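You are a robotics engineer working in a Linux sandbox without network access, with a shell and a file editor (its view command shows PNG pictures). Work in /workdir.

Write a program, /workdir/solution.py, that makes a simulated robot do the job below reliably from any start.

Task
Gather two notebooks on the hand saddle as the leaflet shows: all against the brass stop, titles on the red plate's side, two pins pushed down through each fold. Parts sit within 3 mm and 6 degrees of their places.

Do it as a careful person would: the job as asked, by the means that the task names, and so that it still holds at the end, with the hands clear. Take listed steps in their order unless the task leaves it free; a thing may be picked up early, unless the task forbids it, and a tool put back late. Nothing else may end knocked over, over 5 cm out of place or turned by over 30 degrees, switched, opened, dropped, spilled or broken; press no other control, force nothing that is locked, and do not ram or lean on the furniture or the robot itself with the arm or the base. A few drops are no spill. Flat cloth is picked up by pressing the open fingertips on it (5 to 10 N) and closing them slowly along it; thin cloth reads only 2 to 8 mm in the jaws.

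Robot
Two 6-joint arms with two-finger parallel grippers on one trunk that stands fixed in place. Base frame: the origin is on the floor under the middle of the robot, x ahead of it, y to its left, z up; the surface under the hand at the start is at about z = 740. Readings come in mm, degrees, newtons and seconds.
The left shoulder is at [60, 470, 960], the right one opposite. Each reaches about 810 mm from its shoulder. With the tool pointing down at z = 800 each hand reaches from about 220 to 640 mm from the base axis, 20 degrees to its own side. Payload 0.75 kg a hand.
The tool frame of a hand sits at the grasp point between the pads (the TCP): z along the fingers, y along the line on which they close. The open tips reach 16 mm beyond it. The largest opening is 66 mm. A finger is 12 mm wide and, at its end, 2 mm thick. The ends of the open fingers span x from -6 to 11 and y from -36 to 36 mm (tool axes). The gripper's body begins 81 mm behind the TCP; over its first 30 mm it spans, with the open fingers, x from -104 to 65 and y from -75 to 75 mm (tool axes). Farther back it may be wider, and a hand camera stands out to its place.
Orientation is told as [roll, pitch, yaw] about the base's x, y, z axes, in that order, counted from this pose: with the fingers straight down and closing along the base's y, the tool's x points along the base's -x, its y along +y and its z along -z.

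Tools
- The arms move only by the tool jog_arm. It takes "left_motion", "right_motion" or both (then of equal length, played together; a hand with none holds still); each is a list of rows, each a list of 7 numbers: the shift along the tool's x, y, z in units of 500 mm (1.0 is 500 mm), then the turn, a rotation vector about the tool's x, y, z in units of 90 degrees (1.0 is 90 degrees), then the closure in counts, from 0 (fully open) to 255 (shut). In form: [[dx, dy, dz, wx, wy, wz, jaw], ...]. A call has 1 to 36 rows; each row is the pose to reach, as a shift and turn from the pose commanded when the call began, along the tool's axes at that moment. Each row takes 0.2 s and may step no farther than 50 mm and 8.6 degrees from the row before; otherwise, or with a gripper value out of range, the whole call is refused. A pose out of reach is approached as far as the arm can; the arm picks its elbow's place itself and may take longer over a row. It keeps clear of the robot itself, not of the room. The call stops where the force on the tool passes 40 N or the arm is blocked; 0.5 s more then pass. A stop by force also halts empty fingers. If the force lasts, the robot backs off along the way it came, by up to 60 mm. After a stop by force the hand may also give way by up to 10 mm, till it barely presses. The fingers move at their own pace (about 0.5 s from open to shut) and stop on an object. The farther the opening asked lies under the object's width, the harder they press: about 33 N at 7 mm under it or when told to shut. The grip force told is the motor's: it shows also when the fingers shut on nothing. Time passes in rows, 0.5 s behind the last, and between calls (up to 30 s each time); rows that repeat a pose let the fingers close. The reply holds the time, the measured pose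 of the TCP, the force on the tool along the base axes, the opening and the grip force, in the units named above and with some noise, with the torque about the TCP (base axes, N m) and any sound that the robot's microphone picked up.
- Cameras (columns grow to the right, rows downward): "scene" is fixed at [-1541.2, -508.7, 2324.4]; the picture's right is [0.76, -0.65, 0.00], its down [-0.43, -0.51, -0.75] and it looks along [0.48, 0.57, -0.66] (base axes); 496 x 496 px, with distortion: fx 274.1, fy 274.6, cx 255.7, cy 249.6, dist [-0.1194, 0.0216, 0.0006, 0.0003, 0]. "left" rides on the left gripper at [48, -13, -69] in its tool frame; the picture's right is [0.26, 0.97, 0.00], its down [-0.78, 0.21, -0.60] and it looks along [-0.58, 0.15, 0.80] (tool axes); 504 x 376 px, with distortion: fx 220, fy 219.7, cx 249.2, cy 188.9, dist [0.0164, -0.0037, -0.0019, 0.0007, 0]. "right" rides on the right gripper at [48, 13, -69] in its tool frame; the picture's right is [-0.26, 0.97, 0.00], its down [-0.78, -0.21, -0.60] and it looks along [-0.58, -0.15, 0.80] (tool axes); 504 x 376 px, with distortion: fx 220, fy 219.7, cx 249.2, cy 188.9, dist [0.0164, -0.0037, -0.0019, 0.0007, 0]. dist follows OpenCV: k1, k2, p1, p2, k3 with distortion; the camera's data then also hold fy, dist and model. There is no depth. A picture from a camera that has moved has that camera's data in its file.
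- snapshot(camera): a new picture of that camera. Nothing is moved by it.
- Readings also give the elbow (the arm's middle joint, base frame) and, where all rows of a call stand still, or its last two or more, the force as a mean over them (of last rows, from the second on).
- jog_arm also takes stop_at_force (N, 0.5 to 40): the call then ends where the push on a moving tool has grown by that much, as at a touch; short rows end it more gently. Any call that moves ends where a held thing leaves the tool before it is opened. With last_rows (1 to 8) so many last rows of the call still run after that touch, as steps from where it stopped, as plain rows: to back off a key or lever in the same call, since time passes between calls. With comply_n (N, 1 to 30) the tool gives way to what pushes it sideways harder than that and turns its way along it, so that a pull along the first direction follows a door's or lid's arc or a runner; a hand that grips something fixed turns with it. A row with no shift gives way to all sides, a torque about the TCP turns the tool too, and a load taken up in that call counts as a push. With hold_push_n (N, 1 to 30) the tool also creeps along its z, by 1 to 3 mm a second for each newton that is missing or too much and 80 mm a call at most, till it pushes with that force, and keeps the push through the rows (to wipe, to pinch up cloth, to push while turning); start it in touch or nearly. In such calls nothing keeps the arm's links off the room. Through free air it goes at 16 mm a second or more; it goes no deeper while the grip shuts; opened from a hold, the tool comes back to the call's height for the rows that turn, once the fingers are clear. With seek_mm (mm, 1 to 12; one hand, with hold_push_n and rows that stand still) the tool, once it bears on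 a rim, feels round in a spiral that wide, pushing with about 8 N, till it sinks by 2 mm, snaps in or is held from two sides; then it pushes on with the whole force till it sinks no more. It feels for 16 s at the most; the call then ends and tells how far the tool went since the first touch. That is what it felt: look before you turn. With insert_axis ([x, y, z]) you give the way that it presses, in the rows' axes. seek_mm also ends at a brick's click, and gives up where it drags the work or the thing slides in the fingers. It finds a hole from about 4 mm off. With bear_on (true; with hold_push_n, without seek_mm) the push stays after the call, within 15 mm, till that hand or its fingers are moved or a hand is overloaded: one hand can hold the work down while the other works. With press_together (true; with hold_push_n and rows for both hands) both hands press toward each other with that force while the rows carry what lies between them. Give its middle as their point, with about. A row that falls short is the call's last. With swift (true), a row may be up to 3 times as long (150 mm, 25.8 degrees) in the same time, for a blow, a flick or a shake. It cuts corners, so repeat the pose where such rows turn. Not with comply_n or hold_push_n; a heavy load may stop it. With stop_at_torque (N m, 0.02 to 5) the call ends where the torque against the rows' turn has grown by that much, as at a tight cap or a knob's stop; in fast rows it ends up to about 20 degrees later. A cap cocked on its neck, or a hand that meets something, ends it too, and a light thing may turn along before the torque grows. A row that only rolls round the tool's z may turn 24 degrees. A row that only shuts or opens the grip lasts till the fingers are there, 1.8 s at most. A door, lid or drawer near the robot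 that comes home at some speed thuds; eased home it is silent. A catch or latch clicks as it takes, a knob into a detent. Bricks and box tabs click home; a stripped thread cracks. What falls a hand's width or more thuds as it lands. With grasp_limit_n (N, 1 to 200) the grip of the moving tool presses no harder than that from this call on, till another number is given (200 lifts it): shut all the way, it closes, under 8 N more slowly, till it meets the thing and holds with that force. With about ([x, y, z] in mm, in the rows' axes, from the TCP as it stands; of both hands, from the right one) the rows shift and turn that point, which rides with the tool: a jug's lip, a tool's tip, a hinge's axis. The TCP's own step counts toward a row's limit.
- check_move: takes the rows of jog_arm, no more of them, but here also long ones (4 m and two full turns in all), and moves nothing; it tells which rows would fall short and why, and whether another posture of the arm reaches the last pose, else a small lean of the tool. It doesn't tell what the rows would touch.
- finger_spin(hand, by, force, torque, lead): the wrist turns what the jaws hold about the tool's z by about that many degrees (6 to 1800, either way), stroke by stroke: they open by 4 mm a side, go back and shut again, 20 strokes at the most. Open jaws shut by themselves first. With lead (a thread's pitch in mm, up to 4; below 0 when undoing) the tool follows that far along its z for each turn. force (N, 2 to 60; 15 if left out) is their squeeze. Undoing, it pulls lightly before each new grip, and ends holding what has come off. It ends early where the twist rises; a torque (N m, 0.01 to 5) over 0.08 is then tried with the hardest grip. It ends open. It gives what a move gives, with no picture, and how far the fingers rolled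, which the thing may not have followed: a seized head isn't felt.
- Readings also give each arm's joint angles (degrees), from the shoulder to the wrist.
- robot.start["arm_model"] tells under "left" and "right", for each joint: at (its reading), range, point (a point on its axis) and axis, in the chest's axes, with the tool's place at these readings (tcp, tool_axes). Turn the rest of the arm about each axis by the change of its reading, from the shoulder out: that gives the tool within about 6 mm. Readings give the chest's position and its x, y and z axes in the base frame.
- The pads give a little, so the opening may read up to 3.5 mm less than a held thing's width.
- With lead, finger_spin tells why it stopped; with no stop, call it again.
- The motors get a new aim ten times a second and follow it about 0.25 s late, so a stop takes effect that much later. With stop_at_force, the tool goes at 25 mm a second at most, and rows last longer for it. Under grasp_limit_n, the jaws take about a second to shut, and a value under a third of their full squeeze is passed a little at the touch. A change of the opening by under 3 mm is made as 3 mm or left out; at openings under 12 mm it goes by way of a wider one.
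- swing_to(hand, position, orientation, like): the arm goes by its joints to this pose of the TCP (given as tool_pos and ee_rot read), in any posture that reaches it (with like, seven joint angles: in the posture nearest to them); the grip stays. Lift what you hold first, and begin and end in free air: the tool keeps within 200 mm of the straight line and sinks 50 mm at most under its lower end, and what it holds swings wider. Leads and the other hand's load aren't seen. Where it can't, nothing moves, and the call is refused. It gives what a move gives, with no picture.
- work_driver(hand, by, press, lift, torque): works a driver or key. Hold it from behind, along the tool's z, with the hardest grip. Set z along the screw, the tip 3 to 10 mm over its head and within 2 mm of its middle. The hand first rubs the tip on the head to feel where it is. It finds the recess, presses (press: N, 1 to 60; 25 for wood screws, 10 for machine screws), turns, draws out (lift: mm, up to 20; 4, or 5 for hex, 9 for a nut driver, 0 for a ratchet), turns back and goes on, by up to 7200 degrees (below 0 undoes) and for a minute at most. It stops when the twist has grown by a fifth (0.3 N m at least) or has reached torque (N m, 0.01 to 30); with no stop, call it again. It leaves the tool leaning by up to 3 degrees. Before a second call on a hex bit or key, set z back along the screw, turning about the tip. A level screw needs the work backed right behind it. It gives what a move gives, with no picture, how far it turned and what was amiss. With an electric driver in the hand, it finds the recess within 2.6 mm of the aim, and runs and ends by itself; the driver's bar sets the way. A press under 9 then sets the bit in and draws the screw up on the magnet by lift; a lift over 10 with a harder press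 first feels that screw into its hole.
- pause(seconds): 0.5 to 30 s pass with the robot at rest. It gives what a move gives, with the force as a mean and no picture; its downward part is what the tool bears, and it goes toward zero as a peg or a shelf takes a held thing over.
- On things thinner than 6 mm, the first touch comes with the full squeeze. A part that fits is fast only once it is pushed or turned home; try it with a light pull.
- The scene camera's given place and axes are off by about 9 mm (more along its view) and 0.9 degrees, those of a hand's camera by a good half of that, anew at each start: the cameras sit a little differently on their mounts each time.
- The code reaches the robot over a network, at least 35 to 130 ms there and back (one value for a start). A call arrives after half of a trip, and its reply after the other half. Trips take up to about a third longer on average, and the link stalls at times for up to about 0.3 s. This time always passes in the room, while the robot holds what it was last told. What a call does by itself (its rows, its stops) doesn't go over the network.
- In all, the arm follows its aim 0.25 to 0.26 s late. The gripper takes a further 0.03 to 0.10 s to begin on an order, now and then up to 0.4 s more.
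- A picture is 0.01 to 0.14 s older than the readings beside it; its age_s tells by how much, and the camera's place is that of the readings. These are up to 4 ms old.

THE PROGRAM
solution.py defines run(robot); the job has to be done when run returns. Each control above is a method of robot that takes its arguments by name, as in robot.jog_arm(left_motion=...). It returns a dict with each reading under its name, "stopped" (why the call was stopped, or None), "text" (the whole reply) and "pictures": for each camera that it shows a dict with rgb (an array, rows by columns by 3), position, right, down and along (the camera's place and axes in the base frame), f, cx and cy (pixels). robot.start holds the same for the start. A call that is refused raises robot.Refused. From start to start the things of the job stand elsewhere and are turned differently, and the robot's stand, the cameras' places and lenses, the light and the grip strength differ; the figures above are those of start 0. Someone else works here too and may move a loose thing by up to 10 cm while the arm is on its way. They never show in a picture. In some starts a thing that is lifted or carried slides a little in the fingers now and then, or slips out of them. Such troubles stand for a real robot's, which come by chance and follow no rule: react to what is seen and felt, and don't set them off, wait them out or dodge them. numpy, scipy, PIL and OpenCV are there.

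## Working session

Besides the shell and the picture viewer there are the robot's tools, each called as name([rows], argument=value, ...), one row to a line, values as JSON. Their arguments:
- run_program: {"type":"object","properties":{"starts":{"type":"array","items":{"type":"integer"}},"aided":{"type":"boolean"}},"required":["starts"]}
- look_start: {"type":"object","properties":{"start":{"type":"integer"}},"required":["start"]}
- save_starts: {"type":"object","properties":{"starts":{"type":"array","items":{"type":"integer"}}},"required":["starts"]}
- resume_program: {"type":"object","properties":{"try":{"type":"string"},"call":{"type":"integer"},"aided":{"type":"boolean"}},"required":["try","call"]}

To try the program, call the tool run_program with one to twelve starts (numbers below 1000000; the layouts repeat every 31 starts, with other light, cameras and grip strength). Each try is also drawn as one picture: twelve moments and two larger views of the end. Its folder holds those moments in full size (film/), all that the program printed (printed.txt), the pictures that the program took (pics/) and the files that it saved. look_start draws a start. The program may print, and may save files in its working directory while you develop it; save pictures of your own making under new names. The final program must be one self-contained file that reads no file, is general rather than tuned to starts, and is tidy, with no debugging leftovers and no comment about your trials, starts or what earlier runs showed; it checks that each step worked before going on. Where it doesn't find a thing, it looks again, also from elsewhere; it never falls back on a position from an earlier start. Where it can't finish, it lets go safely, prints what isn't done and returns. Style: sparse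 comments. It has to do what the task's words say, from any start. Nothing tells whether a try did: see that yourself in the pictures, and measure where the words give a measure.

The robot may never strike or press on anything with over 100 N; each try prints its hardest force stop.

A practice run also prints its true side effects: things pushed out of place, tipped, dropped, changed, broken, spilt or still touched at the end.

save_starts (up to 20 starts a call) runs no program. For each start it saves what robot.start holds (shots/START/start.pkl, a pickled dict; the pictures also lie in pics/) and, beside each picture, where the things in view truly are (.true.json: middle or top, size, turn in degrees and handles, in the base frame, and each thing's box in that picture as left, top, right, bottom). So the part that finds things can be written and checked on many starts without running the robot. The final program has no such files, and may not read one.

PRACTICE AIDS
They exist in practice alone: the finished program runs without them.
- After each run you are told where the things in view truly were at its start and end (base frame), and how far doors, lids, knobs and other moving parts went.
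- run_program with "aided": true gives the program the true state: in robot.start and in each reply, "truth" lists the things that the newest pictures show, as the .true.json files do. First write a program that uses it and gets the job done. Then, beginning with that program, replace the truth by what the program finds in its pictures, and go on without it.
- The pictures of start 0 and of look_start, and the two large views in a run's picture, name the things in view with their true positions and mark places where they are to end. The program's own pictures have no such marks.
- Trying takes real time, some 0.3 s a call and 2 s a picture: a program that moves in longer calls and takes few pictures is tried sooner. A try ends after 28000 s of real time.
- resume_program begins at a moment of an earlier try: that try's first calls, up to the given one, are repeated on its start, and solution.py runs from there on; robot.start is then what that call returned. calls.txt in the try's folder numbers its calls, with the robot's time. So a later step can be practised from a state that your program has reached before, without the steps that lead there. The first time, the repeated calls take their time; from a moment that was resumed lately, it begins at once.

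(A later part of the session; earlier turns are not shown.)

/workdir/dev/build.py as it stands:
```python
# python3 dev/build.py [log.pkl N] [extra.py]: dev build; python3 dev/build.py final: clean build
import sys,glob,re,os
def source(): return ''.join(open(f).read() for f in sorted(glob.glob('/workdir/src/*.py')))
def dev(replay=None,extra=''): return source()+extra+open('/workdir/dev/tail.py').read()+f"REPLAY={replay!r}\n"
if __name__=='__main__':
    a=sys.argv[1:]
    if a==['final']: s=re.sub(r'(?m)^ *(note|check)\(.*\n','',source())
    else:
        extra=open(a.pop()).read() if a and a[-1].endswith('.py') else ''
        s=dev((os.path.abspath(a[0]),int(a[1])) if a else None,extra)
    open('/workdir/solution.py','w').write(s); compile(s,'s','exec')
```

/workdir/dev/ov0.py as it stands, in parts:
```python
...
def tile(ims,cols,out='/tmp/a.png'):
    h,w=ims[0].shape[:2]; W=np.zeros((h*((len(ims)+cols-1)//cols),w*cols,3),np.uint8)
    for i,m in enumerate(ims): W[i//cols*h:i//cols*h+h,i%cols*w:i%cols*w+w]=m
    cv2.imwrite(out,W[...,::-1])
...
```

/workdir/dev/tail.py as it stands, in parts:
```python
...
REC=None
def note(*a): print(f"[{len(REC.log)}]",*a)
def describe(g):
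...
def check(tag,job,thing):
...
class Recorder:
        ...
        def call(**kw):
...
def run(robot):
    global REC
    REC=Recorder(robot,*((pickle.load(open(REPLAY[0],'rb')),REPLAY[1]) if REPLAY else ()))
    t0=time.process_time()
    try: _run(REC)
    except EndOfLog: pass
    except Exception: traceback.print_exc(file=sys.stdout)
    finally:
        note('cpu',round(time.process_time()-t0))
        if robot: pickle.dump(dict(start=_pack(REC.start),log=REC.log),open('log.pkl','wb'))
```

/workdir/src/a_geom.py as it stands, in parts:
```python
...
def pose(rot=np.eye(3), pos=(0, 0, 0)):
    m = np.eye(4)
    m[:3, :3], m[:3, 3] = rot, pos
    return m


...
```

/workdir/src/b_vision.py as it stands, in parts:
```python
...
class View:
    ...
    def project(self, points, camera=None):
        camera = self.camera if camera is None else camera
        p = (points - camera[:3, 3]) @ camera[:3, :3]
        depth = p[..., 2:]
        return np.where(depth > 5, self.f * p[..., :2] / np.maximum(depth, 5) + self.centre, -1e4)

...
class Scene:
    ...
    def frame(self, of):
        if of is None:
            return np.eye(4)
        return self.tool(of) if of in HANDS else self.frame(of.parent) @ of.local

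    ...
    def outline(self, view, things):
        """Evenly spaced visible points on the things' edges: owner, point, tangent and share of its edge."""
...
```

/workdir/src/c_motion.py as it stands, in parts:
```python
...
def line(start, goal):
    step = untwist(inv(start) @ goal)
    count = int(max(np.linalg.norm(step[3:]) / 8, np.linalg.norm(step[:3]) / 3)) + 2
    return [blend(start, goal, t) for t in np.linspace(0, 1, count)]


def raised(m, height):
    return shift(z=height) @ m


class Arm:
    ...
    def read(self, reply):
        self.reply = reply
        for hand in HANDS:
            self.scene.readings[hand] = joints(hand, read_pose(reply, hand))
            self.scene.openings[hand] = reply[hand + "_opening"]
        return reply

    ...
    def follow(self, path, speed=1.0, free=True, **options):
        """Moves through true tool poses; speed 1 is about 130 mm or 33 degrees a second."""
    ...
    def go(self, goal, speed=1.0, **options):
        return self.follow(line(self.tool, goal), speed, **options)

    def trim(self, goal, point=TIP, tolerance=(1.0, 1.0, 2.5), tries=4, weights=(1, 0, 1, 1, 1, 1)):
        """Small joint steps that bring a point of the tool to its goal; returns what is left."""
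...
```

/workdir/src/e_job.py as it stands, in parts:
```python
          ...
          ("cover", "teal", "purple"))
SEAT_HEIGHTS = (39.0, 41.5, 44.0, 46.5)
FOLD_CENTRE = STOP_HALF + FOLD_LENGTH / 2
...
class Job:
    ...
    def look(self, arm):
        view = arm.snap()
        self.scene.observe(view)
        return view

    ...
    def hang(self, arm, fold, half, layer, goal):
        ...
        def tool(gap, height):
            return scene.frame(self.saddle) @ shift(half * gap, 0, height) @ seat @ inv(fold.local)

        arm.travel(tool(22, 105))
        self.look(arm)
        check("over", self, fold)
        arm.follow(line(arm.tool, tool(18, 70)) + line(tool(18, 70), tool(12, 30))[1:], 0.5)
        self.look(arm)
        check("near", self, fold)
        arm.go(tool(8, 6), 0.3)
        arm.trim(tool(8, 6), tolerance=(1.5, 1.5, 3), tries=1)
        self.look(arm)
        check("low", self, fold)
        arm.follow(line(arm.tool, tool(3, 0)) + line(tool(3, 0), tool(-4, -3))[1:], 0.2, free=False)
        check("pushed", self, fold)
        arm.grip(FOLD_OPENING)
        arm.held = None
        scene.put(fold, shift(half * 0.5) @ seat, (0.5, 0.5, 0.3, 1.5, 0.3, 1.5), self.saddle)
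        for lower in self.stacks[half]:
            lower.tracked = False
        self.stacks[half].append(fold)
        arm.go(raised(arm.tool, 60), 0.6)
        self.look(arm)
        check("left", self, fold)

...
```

```bash
cd /workdir && cut -c1-170 runs/010_start0/printed.txt | head -48
```

```text
[19] facing [np.float64(-5.5), np.float64(-1.5), np.float64(-2.5)]
[19] plan white section 1 right 0.3 0.3 along15 across-0 off0 cam-1
[21] pick white sup1.00/68 S0.75/59 est[370.0  84.8  43.1] rpy[ 0.1  0.2 50.3] true[370.5  83.5  43.0] y50 t0
[23] pick white sup1.00/79 S0.67/51 est[369.8  84.8  42.8] rpy[ 0.1  0.3 50.3] true[370.5  83.5  43.0] y50 t0
[25] grip 16.1 [-0.2 -0.7 -0.6]
[27] held white sup1.00/65 S0.64/14 est[368.5  82.2  85.7] rpy[ 0.1  0.1 50.9] true[369.5  81.6  86.0] y51 t0 F[ 1.1  0.9 -4.3] o16.1
[30] over white sup1.00/65 S1.00/22 est[ 98.1   0.4 189.2] rpy[ 0.5 -0.5 -0.1] true[ 98.0  -0.7 188.0] y0 t1 F[15.0  9.7  1.8] o16.1
[32] near white sup1.00/65 S0.89/81 est[ 86.9  -0.5 112.1] rpy[-0.1  0.4 -0.0] true[ 86.0  -1.5 112.0] y0 t0 F[1.1 1.4 1.9] o16.1
[35] low white sup1.00/64 S0.84/80 est[82.7 -0.8 86.3] rpy[-0.1 -0.1 -0.1] true[82.0 -1.4 86.0] y0 t0 F[-0.2 -0.2  0.6] o15.9
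[36] pushed white sup1.00/64 S0.84/80 est[73.6  0.7 83.9] rpy[-0.2  0.0 -0.3] true[82.0 -1.4 86.0] y0 t0 F[-15.0 -12.2   6.6] o15.8
[39] left white sup1.00/75 S0.74/143 est[75.0  0.1 84.1] rpy[-0.1 -0.0 -0.1] true[75.0 -0.3 84.0] y0 t0
[39] plan white section -1 left 0.1 0.1 along-10 across-0 off0 cam+1
[42] pick white sup1.00/62 S0.76/66 est[-320.5 -165.2   42.8] rpy[ 0.1 -0.0 -0.1] true[-320.9 -163.4   43.0] y0 t0
[44] pick white sup1.00/72 S0.65/46 est[-319.9 -165.1   42.6] rpy[ 0.1 -0.2 -0.1] true[-320.9 -163.4   43.0] y0 t0
[46] grip 16.6 [-0.5 -0.8 -0.1]
[48] held white sup1.00/63 S1.00/5 est[-319.1 -167.4   87.8] rpy[ 0.4  0.1 -0.5] true[-319.9 -165.4   88.0] y-1 t0 F[ 0.5 -0.4 -4.1] o16.6
[51] over white sup1.00/62 S1.00/20 est[-96.2  -0.8 188.5] rpy[0.6 0.5 0.1] true[-95.0   0.7 188.0] y0 t1 F[13.5 -9.8  2.8] o16.5
[53] near white sup0.90/62 S0.92/76 est[-85.0  -2.2 110.5] rpy[-0.2 -0.1  0.2] true[-84.0  -1.5 110.0] y0 t0 F[ 1.6 -0.7  1.8] o16.5
[55] low white sup1.00/62 S0.88/78 est[-82.6  -1.4  88.0] rpy[ 0.1  0.4 -0.1] true[-82.0  -0.6  88.0] y0 t0 F[-0.2 -0.2  2.2] o16.5
[56] pushed white sup1.00/62 S0.88/78 est[-74.5   2.1  84.0] rpy[-0.2 -0.0  0.5] true[-82.0  -0.6  88.0] y0 t0 F[-13.6  12.5   5.1] o16.3
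[59] left white sup1.00/69 S0.86/141 est[-74.4   0.0  83.8] rpy[-0.0  0.1 -0.0] true[-74.0   0.3  84.0] y0 t0
[59] plan yellow section -1 left 0.1 0.1 along-10 across-0 off0 cam+1
[62] pick yellow sup1.00/63 S0.55/126 est[-318.8   86.7   43.0] rpy[  0.1  -0.1 -15.7] true[-317.5   88.6   43.0] y-16 t0
[64] pick yellow sup1.00/72 S0.53/106 est[-318.8   86.4   42.6] rpy[ -0.0  -0.2 -15.6] true[-317.5   88.6   43.0] y-16 t0
[68] grip 18.4 [1.3 0.6 3.5]
[70] held yellow sup0.98/64 S0.55/38 est[-318.5   84.8   87.5] rpy[  0.1  -0.5 -15.9] true[-318.5   86.6   88.0] y-16 t0 F[ 1.9  0.4 -3.8] o18.4
[73] over yellow sup1.00/64 S1.00/20 est[-94.9  -1.4 191.4] rpy[ 0.4  0.3 -0.1] true[-93.0  -0.4 191.0] y0 t1 F[ 14.0 -10.4   1.8] o18.4
[75] near yellow sup1.00/64 S0.93/69 est[-83.6  -2.7 113.9] rpy[-0.2 -0.0 -0.3] true[-83.1  -2.6 114.0] y-1 t0 F[0.9 0.5 2.4] o18.4
[77] low yellow sup1.00/64 S0.88/76 est[-82.8  -1.0  90.9] rpy[ 0.2 -0.1 -0.0] true[-82.0  -0.6  91.0] y0 t0 F[ 0.4 -1.2  3.6] o18.3
[78] pushed yellow sup1.00/64 S0.88/76 est[-80.4   2.3  86.9] rpy[-0.6  0.7  0.6] true[-82.0  -0.6  91.0] y0 t0 F[-16.0  14.1   9.3] o18.6
[81] left yellow sup0.79/66 S0.64/122 est[-75.6   0.3  87.6] rpy[-0.4 -0.0 -0.0] true[-81.0   0.4  88.0] y0 t0
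[81] plan yellow section 1 right 0.3 0.3 along15 across-0 off0 cam-1
[84] pick yellow sup1.00/67 S0.65/119 est[ 120.0 -171.6   43.8] rpy[  0.1  -0.1 -48.6] true[ 119.0 -172.1   43.0] y-49 t0
[86] pick yellow sup1.00/76 S0.66/116 est[ 119.6 -171.3   44.1] rpy[  0.1   0.3 -48.6] true[ 119.0 -172.1   43.0] y-49 t0
[88] grip 18.1 [-0.5 -0.4 -0.3]
[90] held yellow sup1.00/68 S0.47/17 est[ 120.7 -172.3   88.3] rpy[ -0.0   0.4 -48.9] true[ 121.0 -173.1   87.0] y-49 t0 F[ 1.0  1.5 -4.6] o18.1
[92] over yellow sup1.00/68 S1.00/23 est[ 97.3   1.3 189.3] rpy[ 0.1 -0.5  0.2] true[ 98.0   0.3 189.0] y0 t0 F[14.9  9.9  2.4] o18.1
[94] near yellow sup1.00/68 S0.75/81 est[ 87.9  -0.2 114.8] rpy[-0.0  0.4 -0.2] true[ 88.0  -1.5 114.0] y0 t0 F[-2.6 -2.9  1.7] o18.1
[96] low yellow sup1.00/68 S0.85/81 est[83.5 -0.4 90.2] rpy[-0.1  0.1  0.1] true[83.0 -1.4 90.0] y0 t0 F[-1.3 -2.0  0.7] o18.1
[97] pushed yellow sup1.00/68 S0.85/81 est[78.0  0.9 87.0] rpy[-0.2 -0.4 -0.3] true[83.0 -1.4 90.0] y0 t0 F[-16.2 -15.5   9.4] o18.3
[100] left yellow sup0.92/77 S0.90/124 est[76.5  0.5 89.9] rpy[-0.6 -0.6  0.0] true[80.0 -0.4 88.0] y0 t0
[100] plan blue section 1 right 0.3 0.3 along15 across-0 off0 cam-1
[102] pick blue sup1.00/68 S0.83/60 est[ 320.3 -166.0   42.9] rpy[-0.1  0.1  0.0] true[ 319.1 -166.6   43.0] y0 t0
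[104] pick blue sup1.00/79 S0.59/44 est[ 320.1 -166.0   42.5] rpy[-0.1  0.2 -0.0] true[ 319.1 -166.6   43.0] y0 t0
[106] grip 16.9 [ 0.7 -0.5 -1.0]
[108] held blue sup1.00/67 S0.40/5 est[ 320.3 -169.3   86.6] rpy[ 0.2  0.0 -0.1] true[ 320.1 -169.6   87.0] y0 t0 F[ 2.0  1.4 -5.4] o16.9
[111] over blue sup1.00/67 S1.00/23 est[ 97.2  -0.1 191.9] rpy[ 0.3 -0.6 -0.3] true[ 97.0  -0.7 192.0] y-1 t1 F[14.2 10.8  2.4] o16.9
[113] near blue sup0.99/67 S0.96/78 est[ 86.0   0.3 117.9] rpy[-0.1  0.2 -0.1] true[ 86.0  -0.5 118.0] y0 t0 F[ 0.7 -0.2  2.7] o16.9
```

```bash
cd /workdir && cat > dev/rp.py <<'E'
# offline replay: python3 dev/rp.py log.pkl [scale cols call...] -> overlays of the looks that ended at these calls
import sys; sys.path[:0]=['/workdir','/workdir/dev']
import build; from ov0 import tile
def replay(log,n=10**6,want=(),scale=1,crop=None,quiet=False,extra='',dots=True):
    G={}; exec(build.dev((log,n),extra),G); ims={}; np=G['np']; cv2=G['cv2']
    if quiet: G['note']=lambda *a:None
    ob=G['Scene'].observe
    def observe(sc,v,things=None,**k):
        r=ob(sc,v,things,**k); c=len(G['REC'].log); G['SC']=sc; G['VIEW']=v
        if c in want:
            o,P,D,_=sc.outline(v,[t for t in sc.things if t.tracked]); px=v.project(P); im=v.image.astype(np.uint8)
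            if crop:
                a=np.clip(v.project(crop[0](G,sc)).astype(int)-crop[1]//2,0,v.size-crop[1]); im=im[a[1]:a[1]+crop[1],a[0]:a[0]+crop[1]]; px=px-a
            im=cv2.resize(im,None,fx=scale,fy=scale,interpolation=cv2.INTER_CUBIC)
            for a in px if dots else (): cv2.circle(im,tuple(((a+.5)*scale*16-8).astype(int)),10,(255,0,255),-1,cv2.LINE_AA,4)
            im=np.ascontiguousarray(im[::-1,::-1]); cv2.putText(im,str(c),(5,20),0,.6,(255,255,0),2); ims[c]=im
        return r
    G['Scene'].observe=observe; G['run'](None)
    return G,[ims[c] for c in want if c in ims]
if __name__=='__main__':
    a=sys.argv; want=[int(x) for x in a[4:]]
    G,ims=replay(a[1],max(want) if want else 10**6,want,float(a[2]) if want else 1,quiet=bool(want))
    if ims: tile(ims,int(a[3]))
E
OMP_NUM_THREADS=1 python3 dev/rp.py runs/010_start0/log.pkl 1 3 23 32 35 39 81 178
```

```text
(no output)
```

View /tmp/a.png

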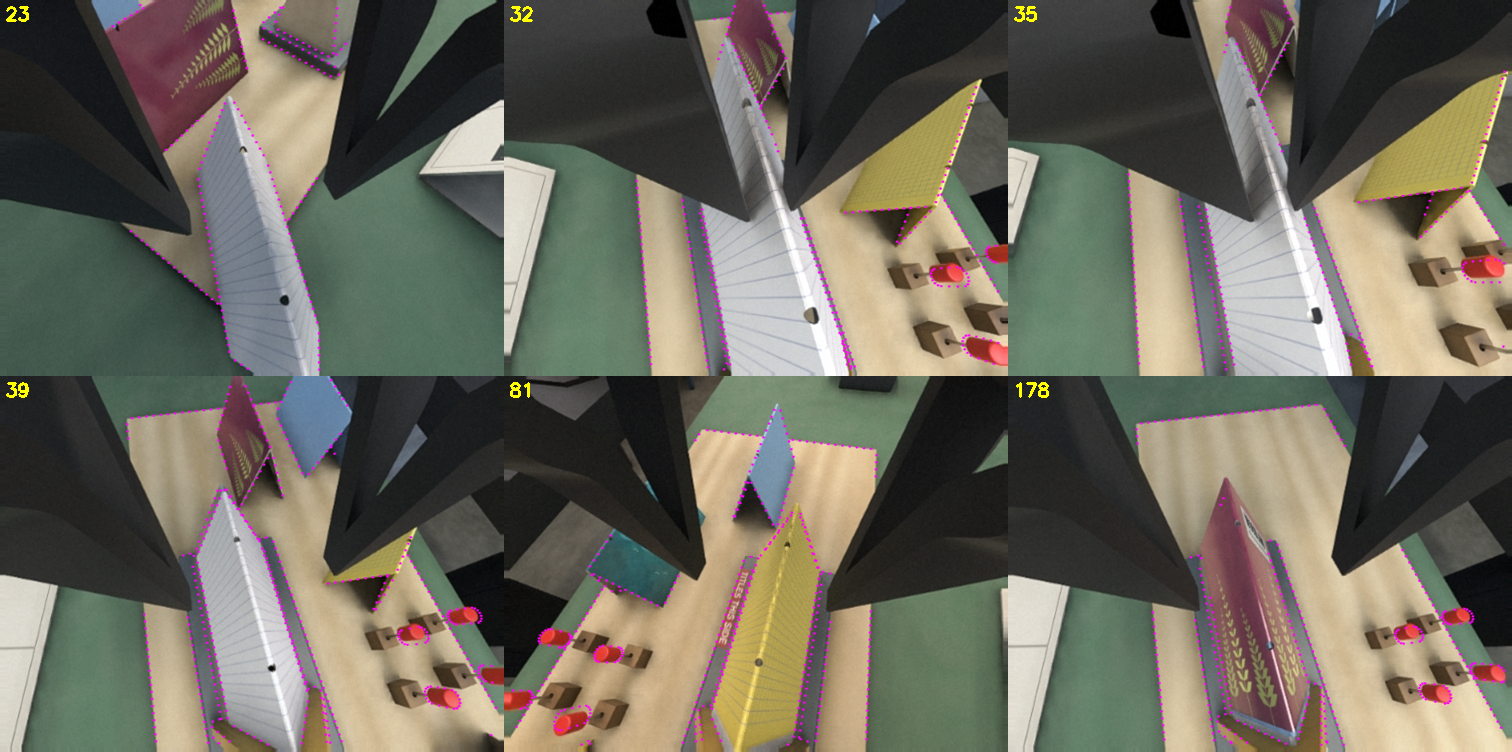

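```bash
cd /workdir && cat > /tmp/t.py <<'E'
import sys; sys.path[:0]=['dev']
from rp import *
G,ims=replay('runs/010_start0/log.pkl',144,[84,86,96,142,144,77],3,(lambda G,sc:G['np'].mean([t.local[:3,3] for t in sc.things if t.kind=='pin'],0)-(0,0,20),166),quiet=True)
tile(ims,3)
for t in G['SC'].things:
    if t.kind=='pin': print(t.local[:3,3],t.local[:3,2]*57,t.support)
print([x for x in G['REC'].truth if 'pin' in x['name']][:2])
E
OMP_NUM_THREADS=1 python3 /tmp/t.py
```

```text
[320.6  30.0 812.8] [ 1.0  2.2 56.9] 0.0
[320.9 -18.6 814.3] [ 2.2  3.5 56.9] 0.0
[375.2  30.7 810.7] [ 2.3 -2.5 56.9] 0.0
[374.4 -16.4 812.3] [-0.3 -2.4 56.9] 0.0
[{'name': 'red register pin', 'centre': [325.0, 35.0, 782.0], 'size': [13.0, 13.0, 60.0], 'yaw': -89.0, 'tilt': 3, 'foot_top_z': [751.0, 813.0]}, {'name': 'red register pin', 'centre': [325.0, -15.0, 782.0], 'size': [13.0, 13.0, 60.0], 'yaw': -89.0, 'tilt': 3, 'foot_top_z': [751.0, 813.0]}]
```

View /tmp/a.png

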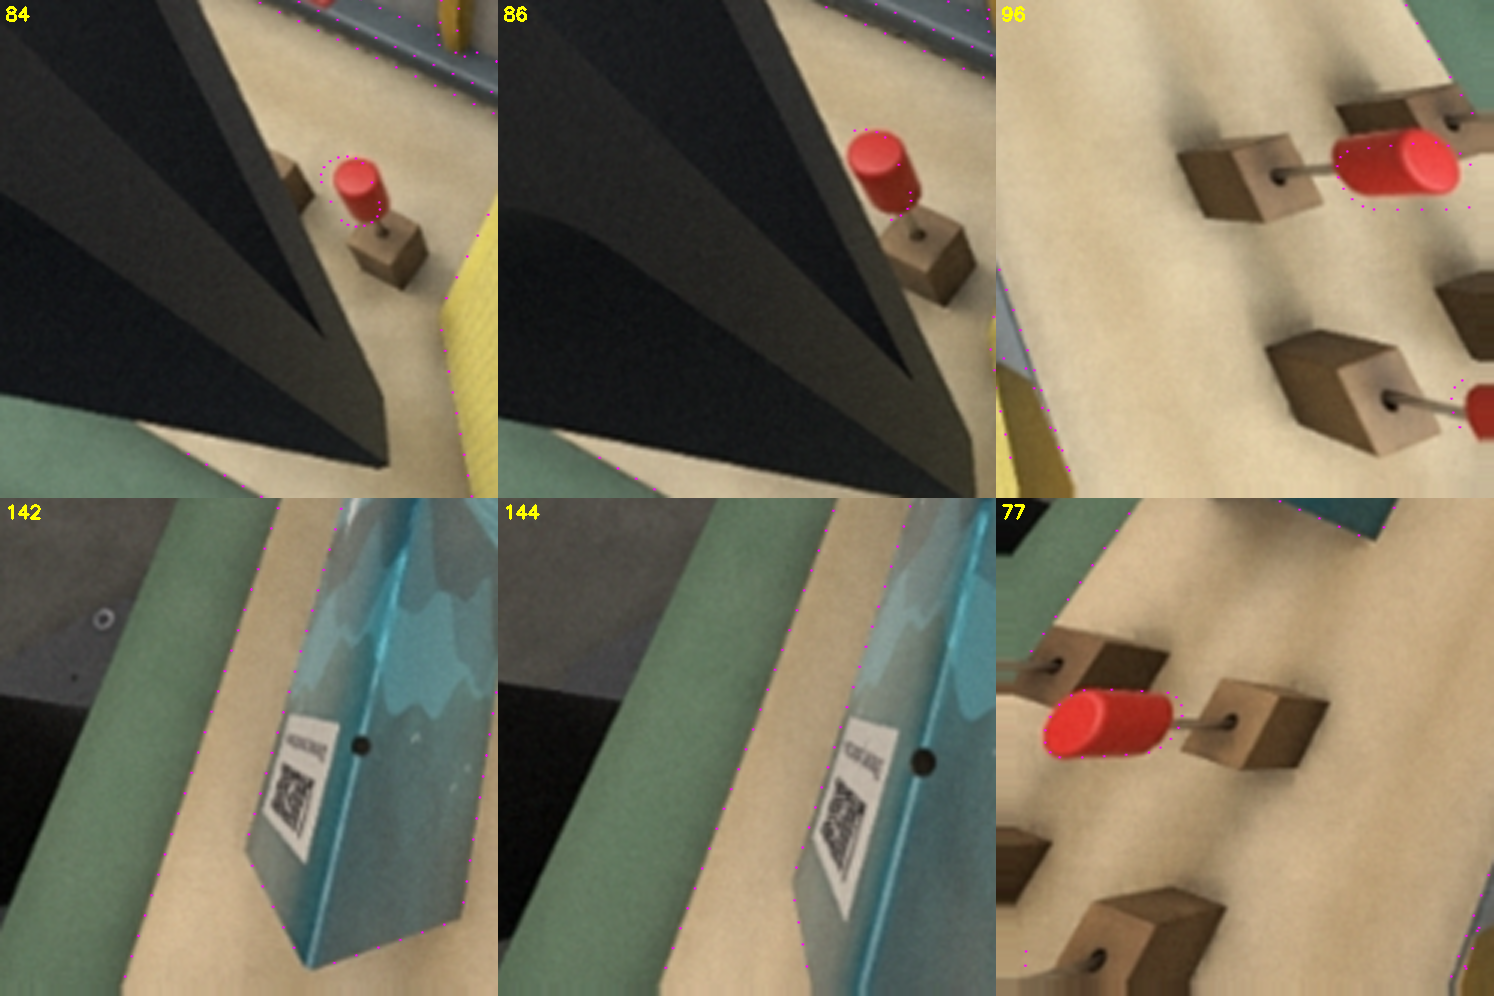

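```bash
cd /workdir && python3 - <<'E'
s=open('src/e_job.py').read()
s=s.replace("(39.0, 41.5, 44.0, 46.5)","(41.0, 45.0, 49.0, 53.0)")
s=s.replace('''        arm.go(tool(8, 6), 0.3)
        arm.trim(tool(8, 6), tolerance=(1.5, 1.5, 3), tries=1)
        self.look(arm)
        check("low", self, fold)
        arm.follow(line(arm.tool, tool(3, 0)) + line(tool(3, 0), tool(-4, -3))[1:], 0.2, free=False)
        check("pushed", self, fold)
''','''        arm.go(tool(7, 7), 0.3)
        arm.trim(tool(7, 7), tolerance=(1.5, 1.5, 3), tries=1)
        self.look(arm)
        check("low", self, fold)
        arm.go(tool(-3, 5), 0.15, free=False)
        self.look(arm)
        check("slid", self, fold)
        arm.go(tool(-2, -1), 0.15, free=False)
        self.look(arm)
        check("pushed", self, fold)
''')
s=s.replace('''        arm.go(raised(arm.tool, 60), 0.6)
        self.look(arm)
        check("left"''','''        above = raised(arm.tool, 55)
        arm.follow(line(arm.tool, above) + line(above, pose(pos=-half * 40 * scene.frame(self.saddle)[:3, 0]) @ above)[1:], 0.6)
        self.look(arm)
        check("left"''')
open('src/e_job.py','w').write(s)
s=open('dev/tail.py').read()
s=s.replace('''def note(*a): print(f"[{len(REC.log)}]",*a)''','''np.set_printoptions(legacy='1.25')
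def note(*a): print(f"[{len(REC.log)}]",*a)''').replace("        if robot: pickle","        if robot: print('.'*int(os.environ.get('PAD',2500))); pickle")
s=s.replace("print('.'*int(os.environ.get('PAD',2500))); ","")
open('dev/tail.py','w').write(s)
E
python3 dev/build.py
```

```text
(no output)
```

run_program(starts=[0], aided=true)

```text
start 0: the program ran to its end; ended at 336 s after 202 calls; force stops 0; side effects: none; picture: runs/011_start0/film.png
truly, at the start (base frame, mm): gathering saddle middle [511.0, 14.0, 824.0], turned -89.0 degrees; white folded section middle [342.0, 332.0, 795.0], turned -89.0 degrees; white folded section middle [601.0, -355.0, 795.0], turned -39.0 degrees; yellow folded section middle [341.0, -108.0, 795.0], turned 42.0 degrees; yellow folded section middle [594.0, 333.0, 795.0], turned 75.0 degrees; blue folded section middle [447.0, 303.0, 795.0], turned -89.0 degrees; blue folded section middle [350.0, -308.0, 795.0], turned -89.0 degrees; teal folded cover middle [344.0, 162.0, 795.0], turned -89.0 degrees; purple folded cover middle [455.0, -277.0, 795.0], turned -89.0 degrees; red register pin middle [324.0, 35.0, 782.0], turned -89.0 degrees; red register pin middle [325.0, -15.0, 782.0], turned -89.0 degrees; red register pin middle [379.0, 36.0, 782.0], turned -89.0 degrees; red register pin middle [380.0, -14.0, 782.0], turned -89.0 degrees; gathering board middle [451.0, 13.0, 757.0], turned -89.0 degrees
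truly, at the end (base frame, mm): gathering saddle middle [511.0, 14.0, 824.0], turned -89.0 degrees; white folded section middle [512.0, -60.0, 836.0], turned 91.0 degrees; yellow folded section middle [512.0, -60.0, 840.0], turned -89.0 degrees; blue folded section middle [512.0, -60.0, 844.0], turned -89.0 degrees; teal folded cover middle [510.0, 88.0, 848.0], turned -89.0 degrees; purple folded cover middle [512.0, -61.0, 848.0], turned -89.0 degrees; red register pin middle [324.0, 35.0, 782.0], turned -89.0 degrees; red register pin middle [325.0, -15.0, 782.0], turned -89.0 degrees; red register pin middle [379.0, 36.0, 782.0], turned -89.0 degrees; red register pin middle [380.0, -14.0, 782.0], turned -89.0 degrees; address label middle [519.0, 705.0, 816.0], turned -90.0 degrees
truly, parts that move: brown mailer right inner wall turns from 90 (shut) to 0 (open) degrees: -0 at the start, -0 to -0 on the way, -0 at the end
   0.3  92.0] y0 t0
[158] plan teal cover -1 left 0.2 0.2 along-10 across-0 off0 cam+1
[160] pick teal sup1.00/65 S0.77/61 est[-149.5 -165.3   43.6] rpy[ 0.0 -0.2 -0.0] true[-150.9 -164.4   43.0] y0 t0
[162] pick teal sup1.00/71 S0.87/60 est[-149.6 -165.4   43.7] rpy[-0.1 -0.3  0.0] true[-150.9 -164.4   43.0] y0 t0
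[164] grip 15.6 [ 0.1  0.2 -0.4]
[166] held teal sup1.00/62 S0.91/56 est[-151.2 -168.7   87.2] rpy[ 0.0 -0.5  0.2] true[-151.9 -167.4   87.0] y0 t0 F[ 0.9 -0.4 -4.2] o15.6
[168] over teal sup0.92/62 S1.00/19 est[-99.4   0.3 200.4] rpy[ 0.1  0.2 -0.0] true[-99.0   0.7 200.0] y0 t1 F[-10.6   7.4  -3.5] o15.6
[170] near teal sup0.81/62 S1.00/48 est[-83.4  -2.4 126.7] rpy[-0.1 -0.2  0.0] true[-83.1  -2.6 127.0] y0 t0 F[0.4 0.2 2.1] o15.6
[172] low teal sup0.79/61 S0.90/79 est[-81.6  -1.9 102.9] rpy[ 0.2  0.2 -0.1] true[-81.0  -1.6 103.0] y0 t1 F[0.9 0.2 2.4] o15.6
[174] slid teal sup0.92/62 S0.88/81 est[-74.5  -1.6  99.5] rpy[-0.1  0.1  0.2] true[-74.0  -1.7 100.0] y0 t0 F[-8.8  8.6 -1.5] o15.4
[176] pushed teal sup0.69/62 S0.88/81 est[-74.3   0.3  96.0] rpy[ 0.1 -0.3  0.5] true[-74.0   0.3  96.0] y0 t0 F[-5.3  6.2  3.5] o15.4
[179] left teal sup0.73/55 S0.85/150 est[-73.7   0.2  95.7] rpy[-0.0  0.1 -0.0] true[-74.0   0.3  96.0] y0 t0
[179] plan purple cover 1 right 0.4 0.4 along15 across-0 off0 cam-1
[182] pick purple sup0.94/68 S0.00/0 est[290.1 -60.2  42.9] rpy[-0.1  0.1  0.0] true[290.0 -61.1  43.0] y0 t0
[184] pick purple sup0.99/78 S0.00/0 est[290.1 -60.1  43.0] rpy[-0.1  0.1 -0.0] true[290.0 -61.1  43.0] y0 t0
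[186] grip 16.6 [-0.4 -0.3 -0.8]
[188] held purple sup0.99/67 S0.00/0 est[292.5 -63.2  86.2] rpy[-0.4  0.1  0.0] true[291.9 -64.1  86.0] y0 t1 F[ 1.7  0.7 -4.5] o16.6
[190] over purple sup0.97/67 S0.96/26 est[ 96.1  -2.2 199.9] rpy[-0.0 -0.3 -0.2] true[ 96.0  -2.7 200.0] y0 t1 F[-11.0  -8.1  -4.0] o16.6
[192] near purple sup0.97/67 S0.98/51 est[ 84.5   1.1 127.2] rpy[0.3 0.4 0.3] true[ 84.0   0.5 127.0] y0 t0 F[2.3 1.0 2.5] o16.6
[194] low purple sup0.96/67 S0.87/78 est[ 82.0   0.8 103.0] rpy[-0.1  0.0 -0.2] true[ 82.0   0.6 103.0] y0 t0 F[1.7 0.0 3.2] o16.6
[196] slid purple sup0.84/67 S0.87/82 est[74.6  0.3 99.7] rpy[-0.4 -0.2 -0.2] true[ 74.0  -0.3 100.0] y0 t0 F[-10.8  -9.7  -1.3] o16.6
[198] pushed purple sup0.75/67 S0.86/80 est[74.9  0.1 95.3] rpy[-0.3 -0.3 -0.2] true[75.0 -0.3 95.0] y0 t0 F[-8.6 -7.2  4.2] o16.5
[201] left purple sup0.94/68 S0.96/135 est[74.2  0.1 95.9] rpy[-0.1  0.0 -0.0] true[75.0 -0.3 96.0] y0 t0
[202] cpu 17
```

```bash
cd /workdir && grep -E "slid|pushed|left " runs/011_start0/printed.txt | grep -v plan | cut -c1-140 | head -18
```

```text
[37] slid white sup0.92/66 S0.89/84 est[74.2 -0.7 87.4] rpy[-0.5 -0.4 -0.2] true[74.0 -1.3 87.0] y0 t0 F[-10.2  -9.9  -1.2] o16.5
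[39] pushed white sup0.74/65 S0.86/87 est[74.1  0.3 84.2] rpy[-0.4 -0.1 -0.5] true[74.0 -0.3 84.0] y0 t0 F[-0.7 -2.5  5.2] o16.3
[42] left white sup1.00/66 S0.87/213 est[74.1  0.0 84.4] rpy[-0.1  0.0 -0.1] true[74.0 -0.3 84.0] y0 t0
[60] slid white sup0.45/60 S0.89/87 est[-74.9   0.3  88.1] rpy[0.0 0.6 0.4] true[-74.0   1.3  87.0] y0 t1 F[-2.4  3.3 -0.2] o16.5
[62] pushed white sup0.98/60 S0.90/94 est[-74.7  -0.1  84.4] rpy[-0.0  0.2  0.2] true[-74.0   0.3  84.0] y0 t0 F[ 3.7 -0.5 10.0] o16.3
[65] left white sup1.00/62 S0.80/181 est[-74.1  -0.0  83.8] rpy[-0.1 -0.0  0.0] true[-74.0   0.3  84.0] y0 t0
[85] slid yellow sup0.87/62 S0.86/84 est[-74.8  -1.5  91.5] rpy[-0.1  0.1  0.4] true[-74.0  -1.7  91.0] y0 t0 F[-9.7  8.9 -0.6] o15.4
[87] pushed yellow sup0.95/61 S0.92/88 est[-74.4   0.6  89.6] rpy[ 0.1 -0.3  0.4] true[-74.0   0.3  89.0] y0 t0 F[-4.2  4.2  3.1] o15.3
[90] left yellow sup0.98/63 S0.75/151 est[-74.4   0.1  88.5] rpy[-0.2  0.3 -0.1] true[-74.0   0.3  88.0] y0 t0
[109] slid yellow sup0.97/69 S0.84/85 est[74.1 -0.2 91.8] rpy[ 0.0 -0.5 -0.2] true[74.0 -1.3 91.0] y0 t0 F[-10.7  -8.7   0.1] o17.6
[111] pushed yellow sup1.00/68 S0.85/84 est[73.9  0.2 87.7] rpy[-0.1 -0.3 -0.2] true[74.0 -0.3 87.0] y0 t0 F[-3.2 -4.1  5.5] o17.4
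[114] left yellow sup0.97/69 S0.86/174 est[73.8 -0.1 88.3] rpy[-0.0  0.3 -0.1] true[74.0 -0.3 88.0] y0 t0
[130] slid blue sup1.00/68 S0.76/79 est[74.5  1.5 96.2] rpy[0.0 0.4 0.0] true[74.0  0.7 96.0] y0 t0 F[-12.3  -9.6  -0.4] o16.9
[132] pushed blue sup1.00/68 S0.88/81 est[73.7  0.2 91.5] rpy[ 0.3  0.0 -0.2] true[74.0 -0.3 91.0] y0 t0 F[ 4.1  0.9 11.4] o16.9
[135] left blue sup0.94/67 S0.86/152 est[74.0  0.0 92.8] rpy[ 0.0 -0.2 -0.0] true[74.0 -0.3 92.0] y0 t0
[153] slid blue sup0.68/63 S0.77/81 est[-74.9  -0.1  96.8] rpy[-0.1  0.4  0.2] true[-74.0   0.3  97.0] y0 t0 F[1.6 0.3 1.6] o16.6
[155] pushed blue sup0.79/63 S0.90/81 est[-74.6  -0.2  91.9] rpy[-0.1  0.3  0.2] true[-74.0   0.3  92.0] y0 t0 F[-3.5  4.5  2.1] o16.5
[158] left blue sup0.98/64 S0.73/150 est[-73.7  -0.1  92.4] rpy[-0.0 -0.0 -0.0] true[-74.0   0.3  92.0] y0 t0
```

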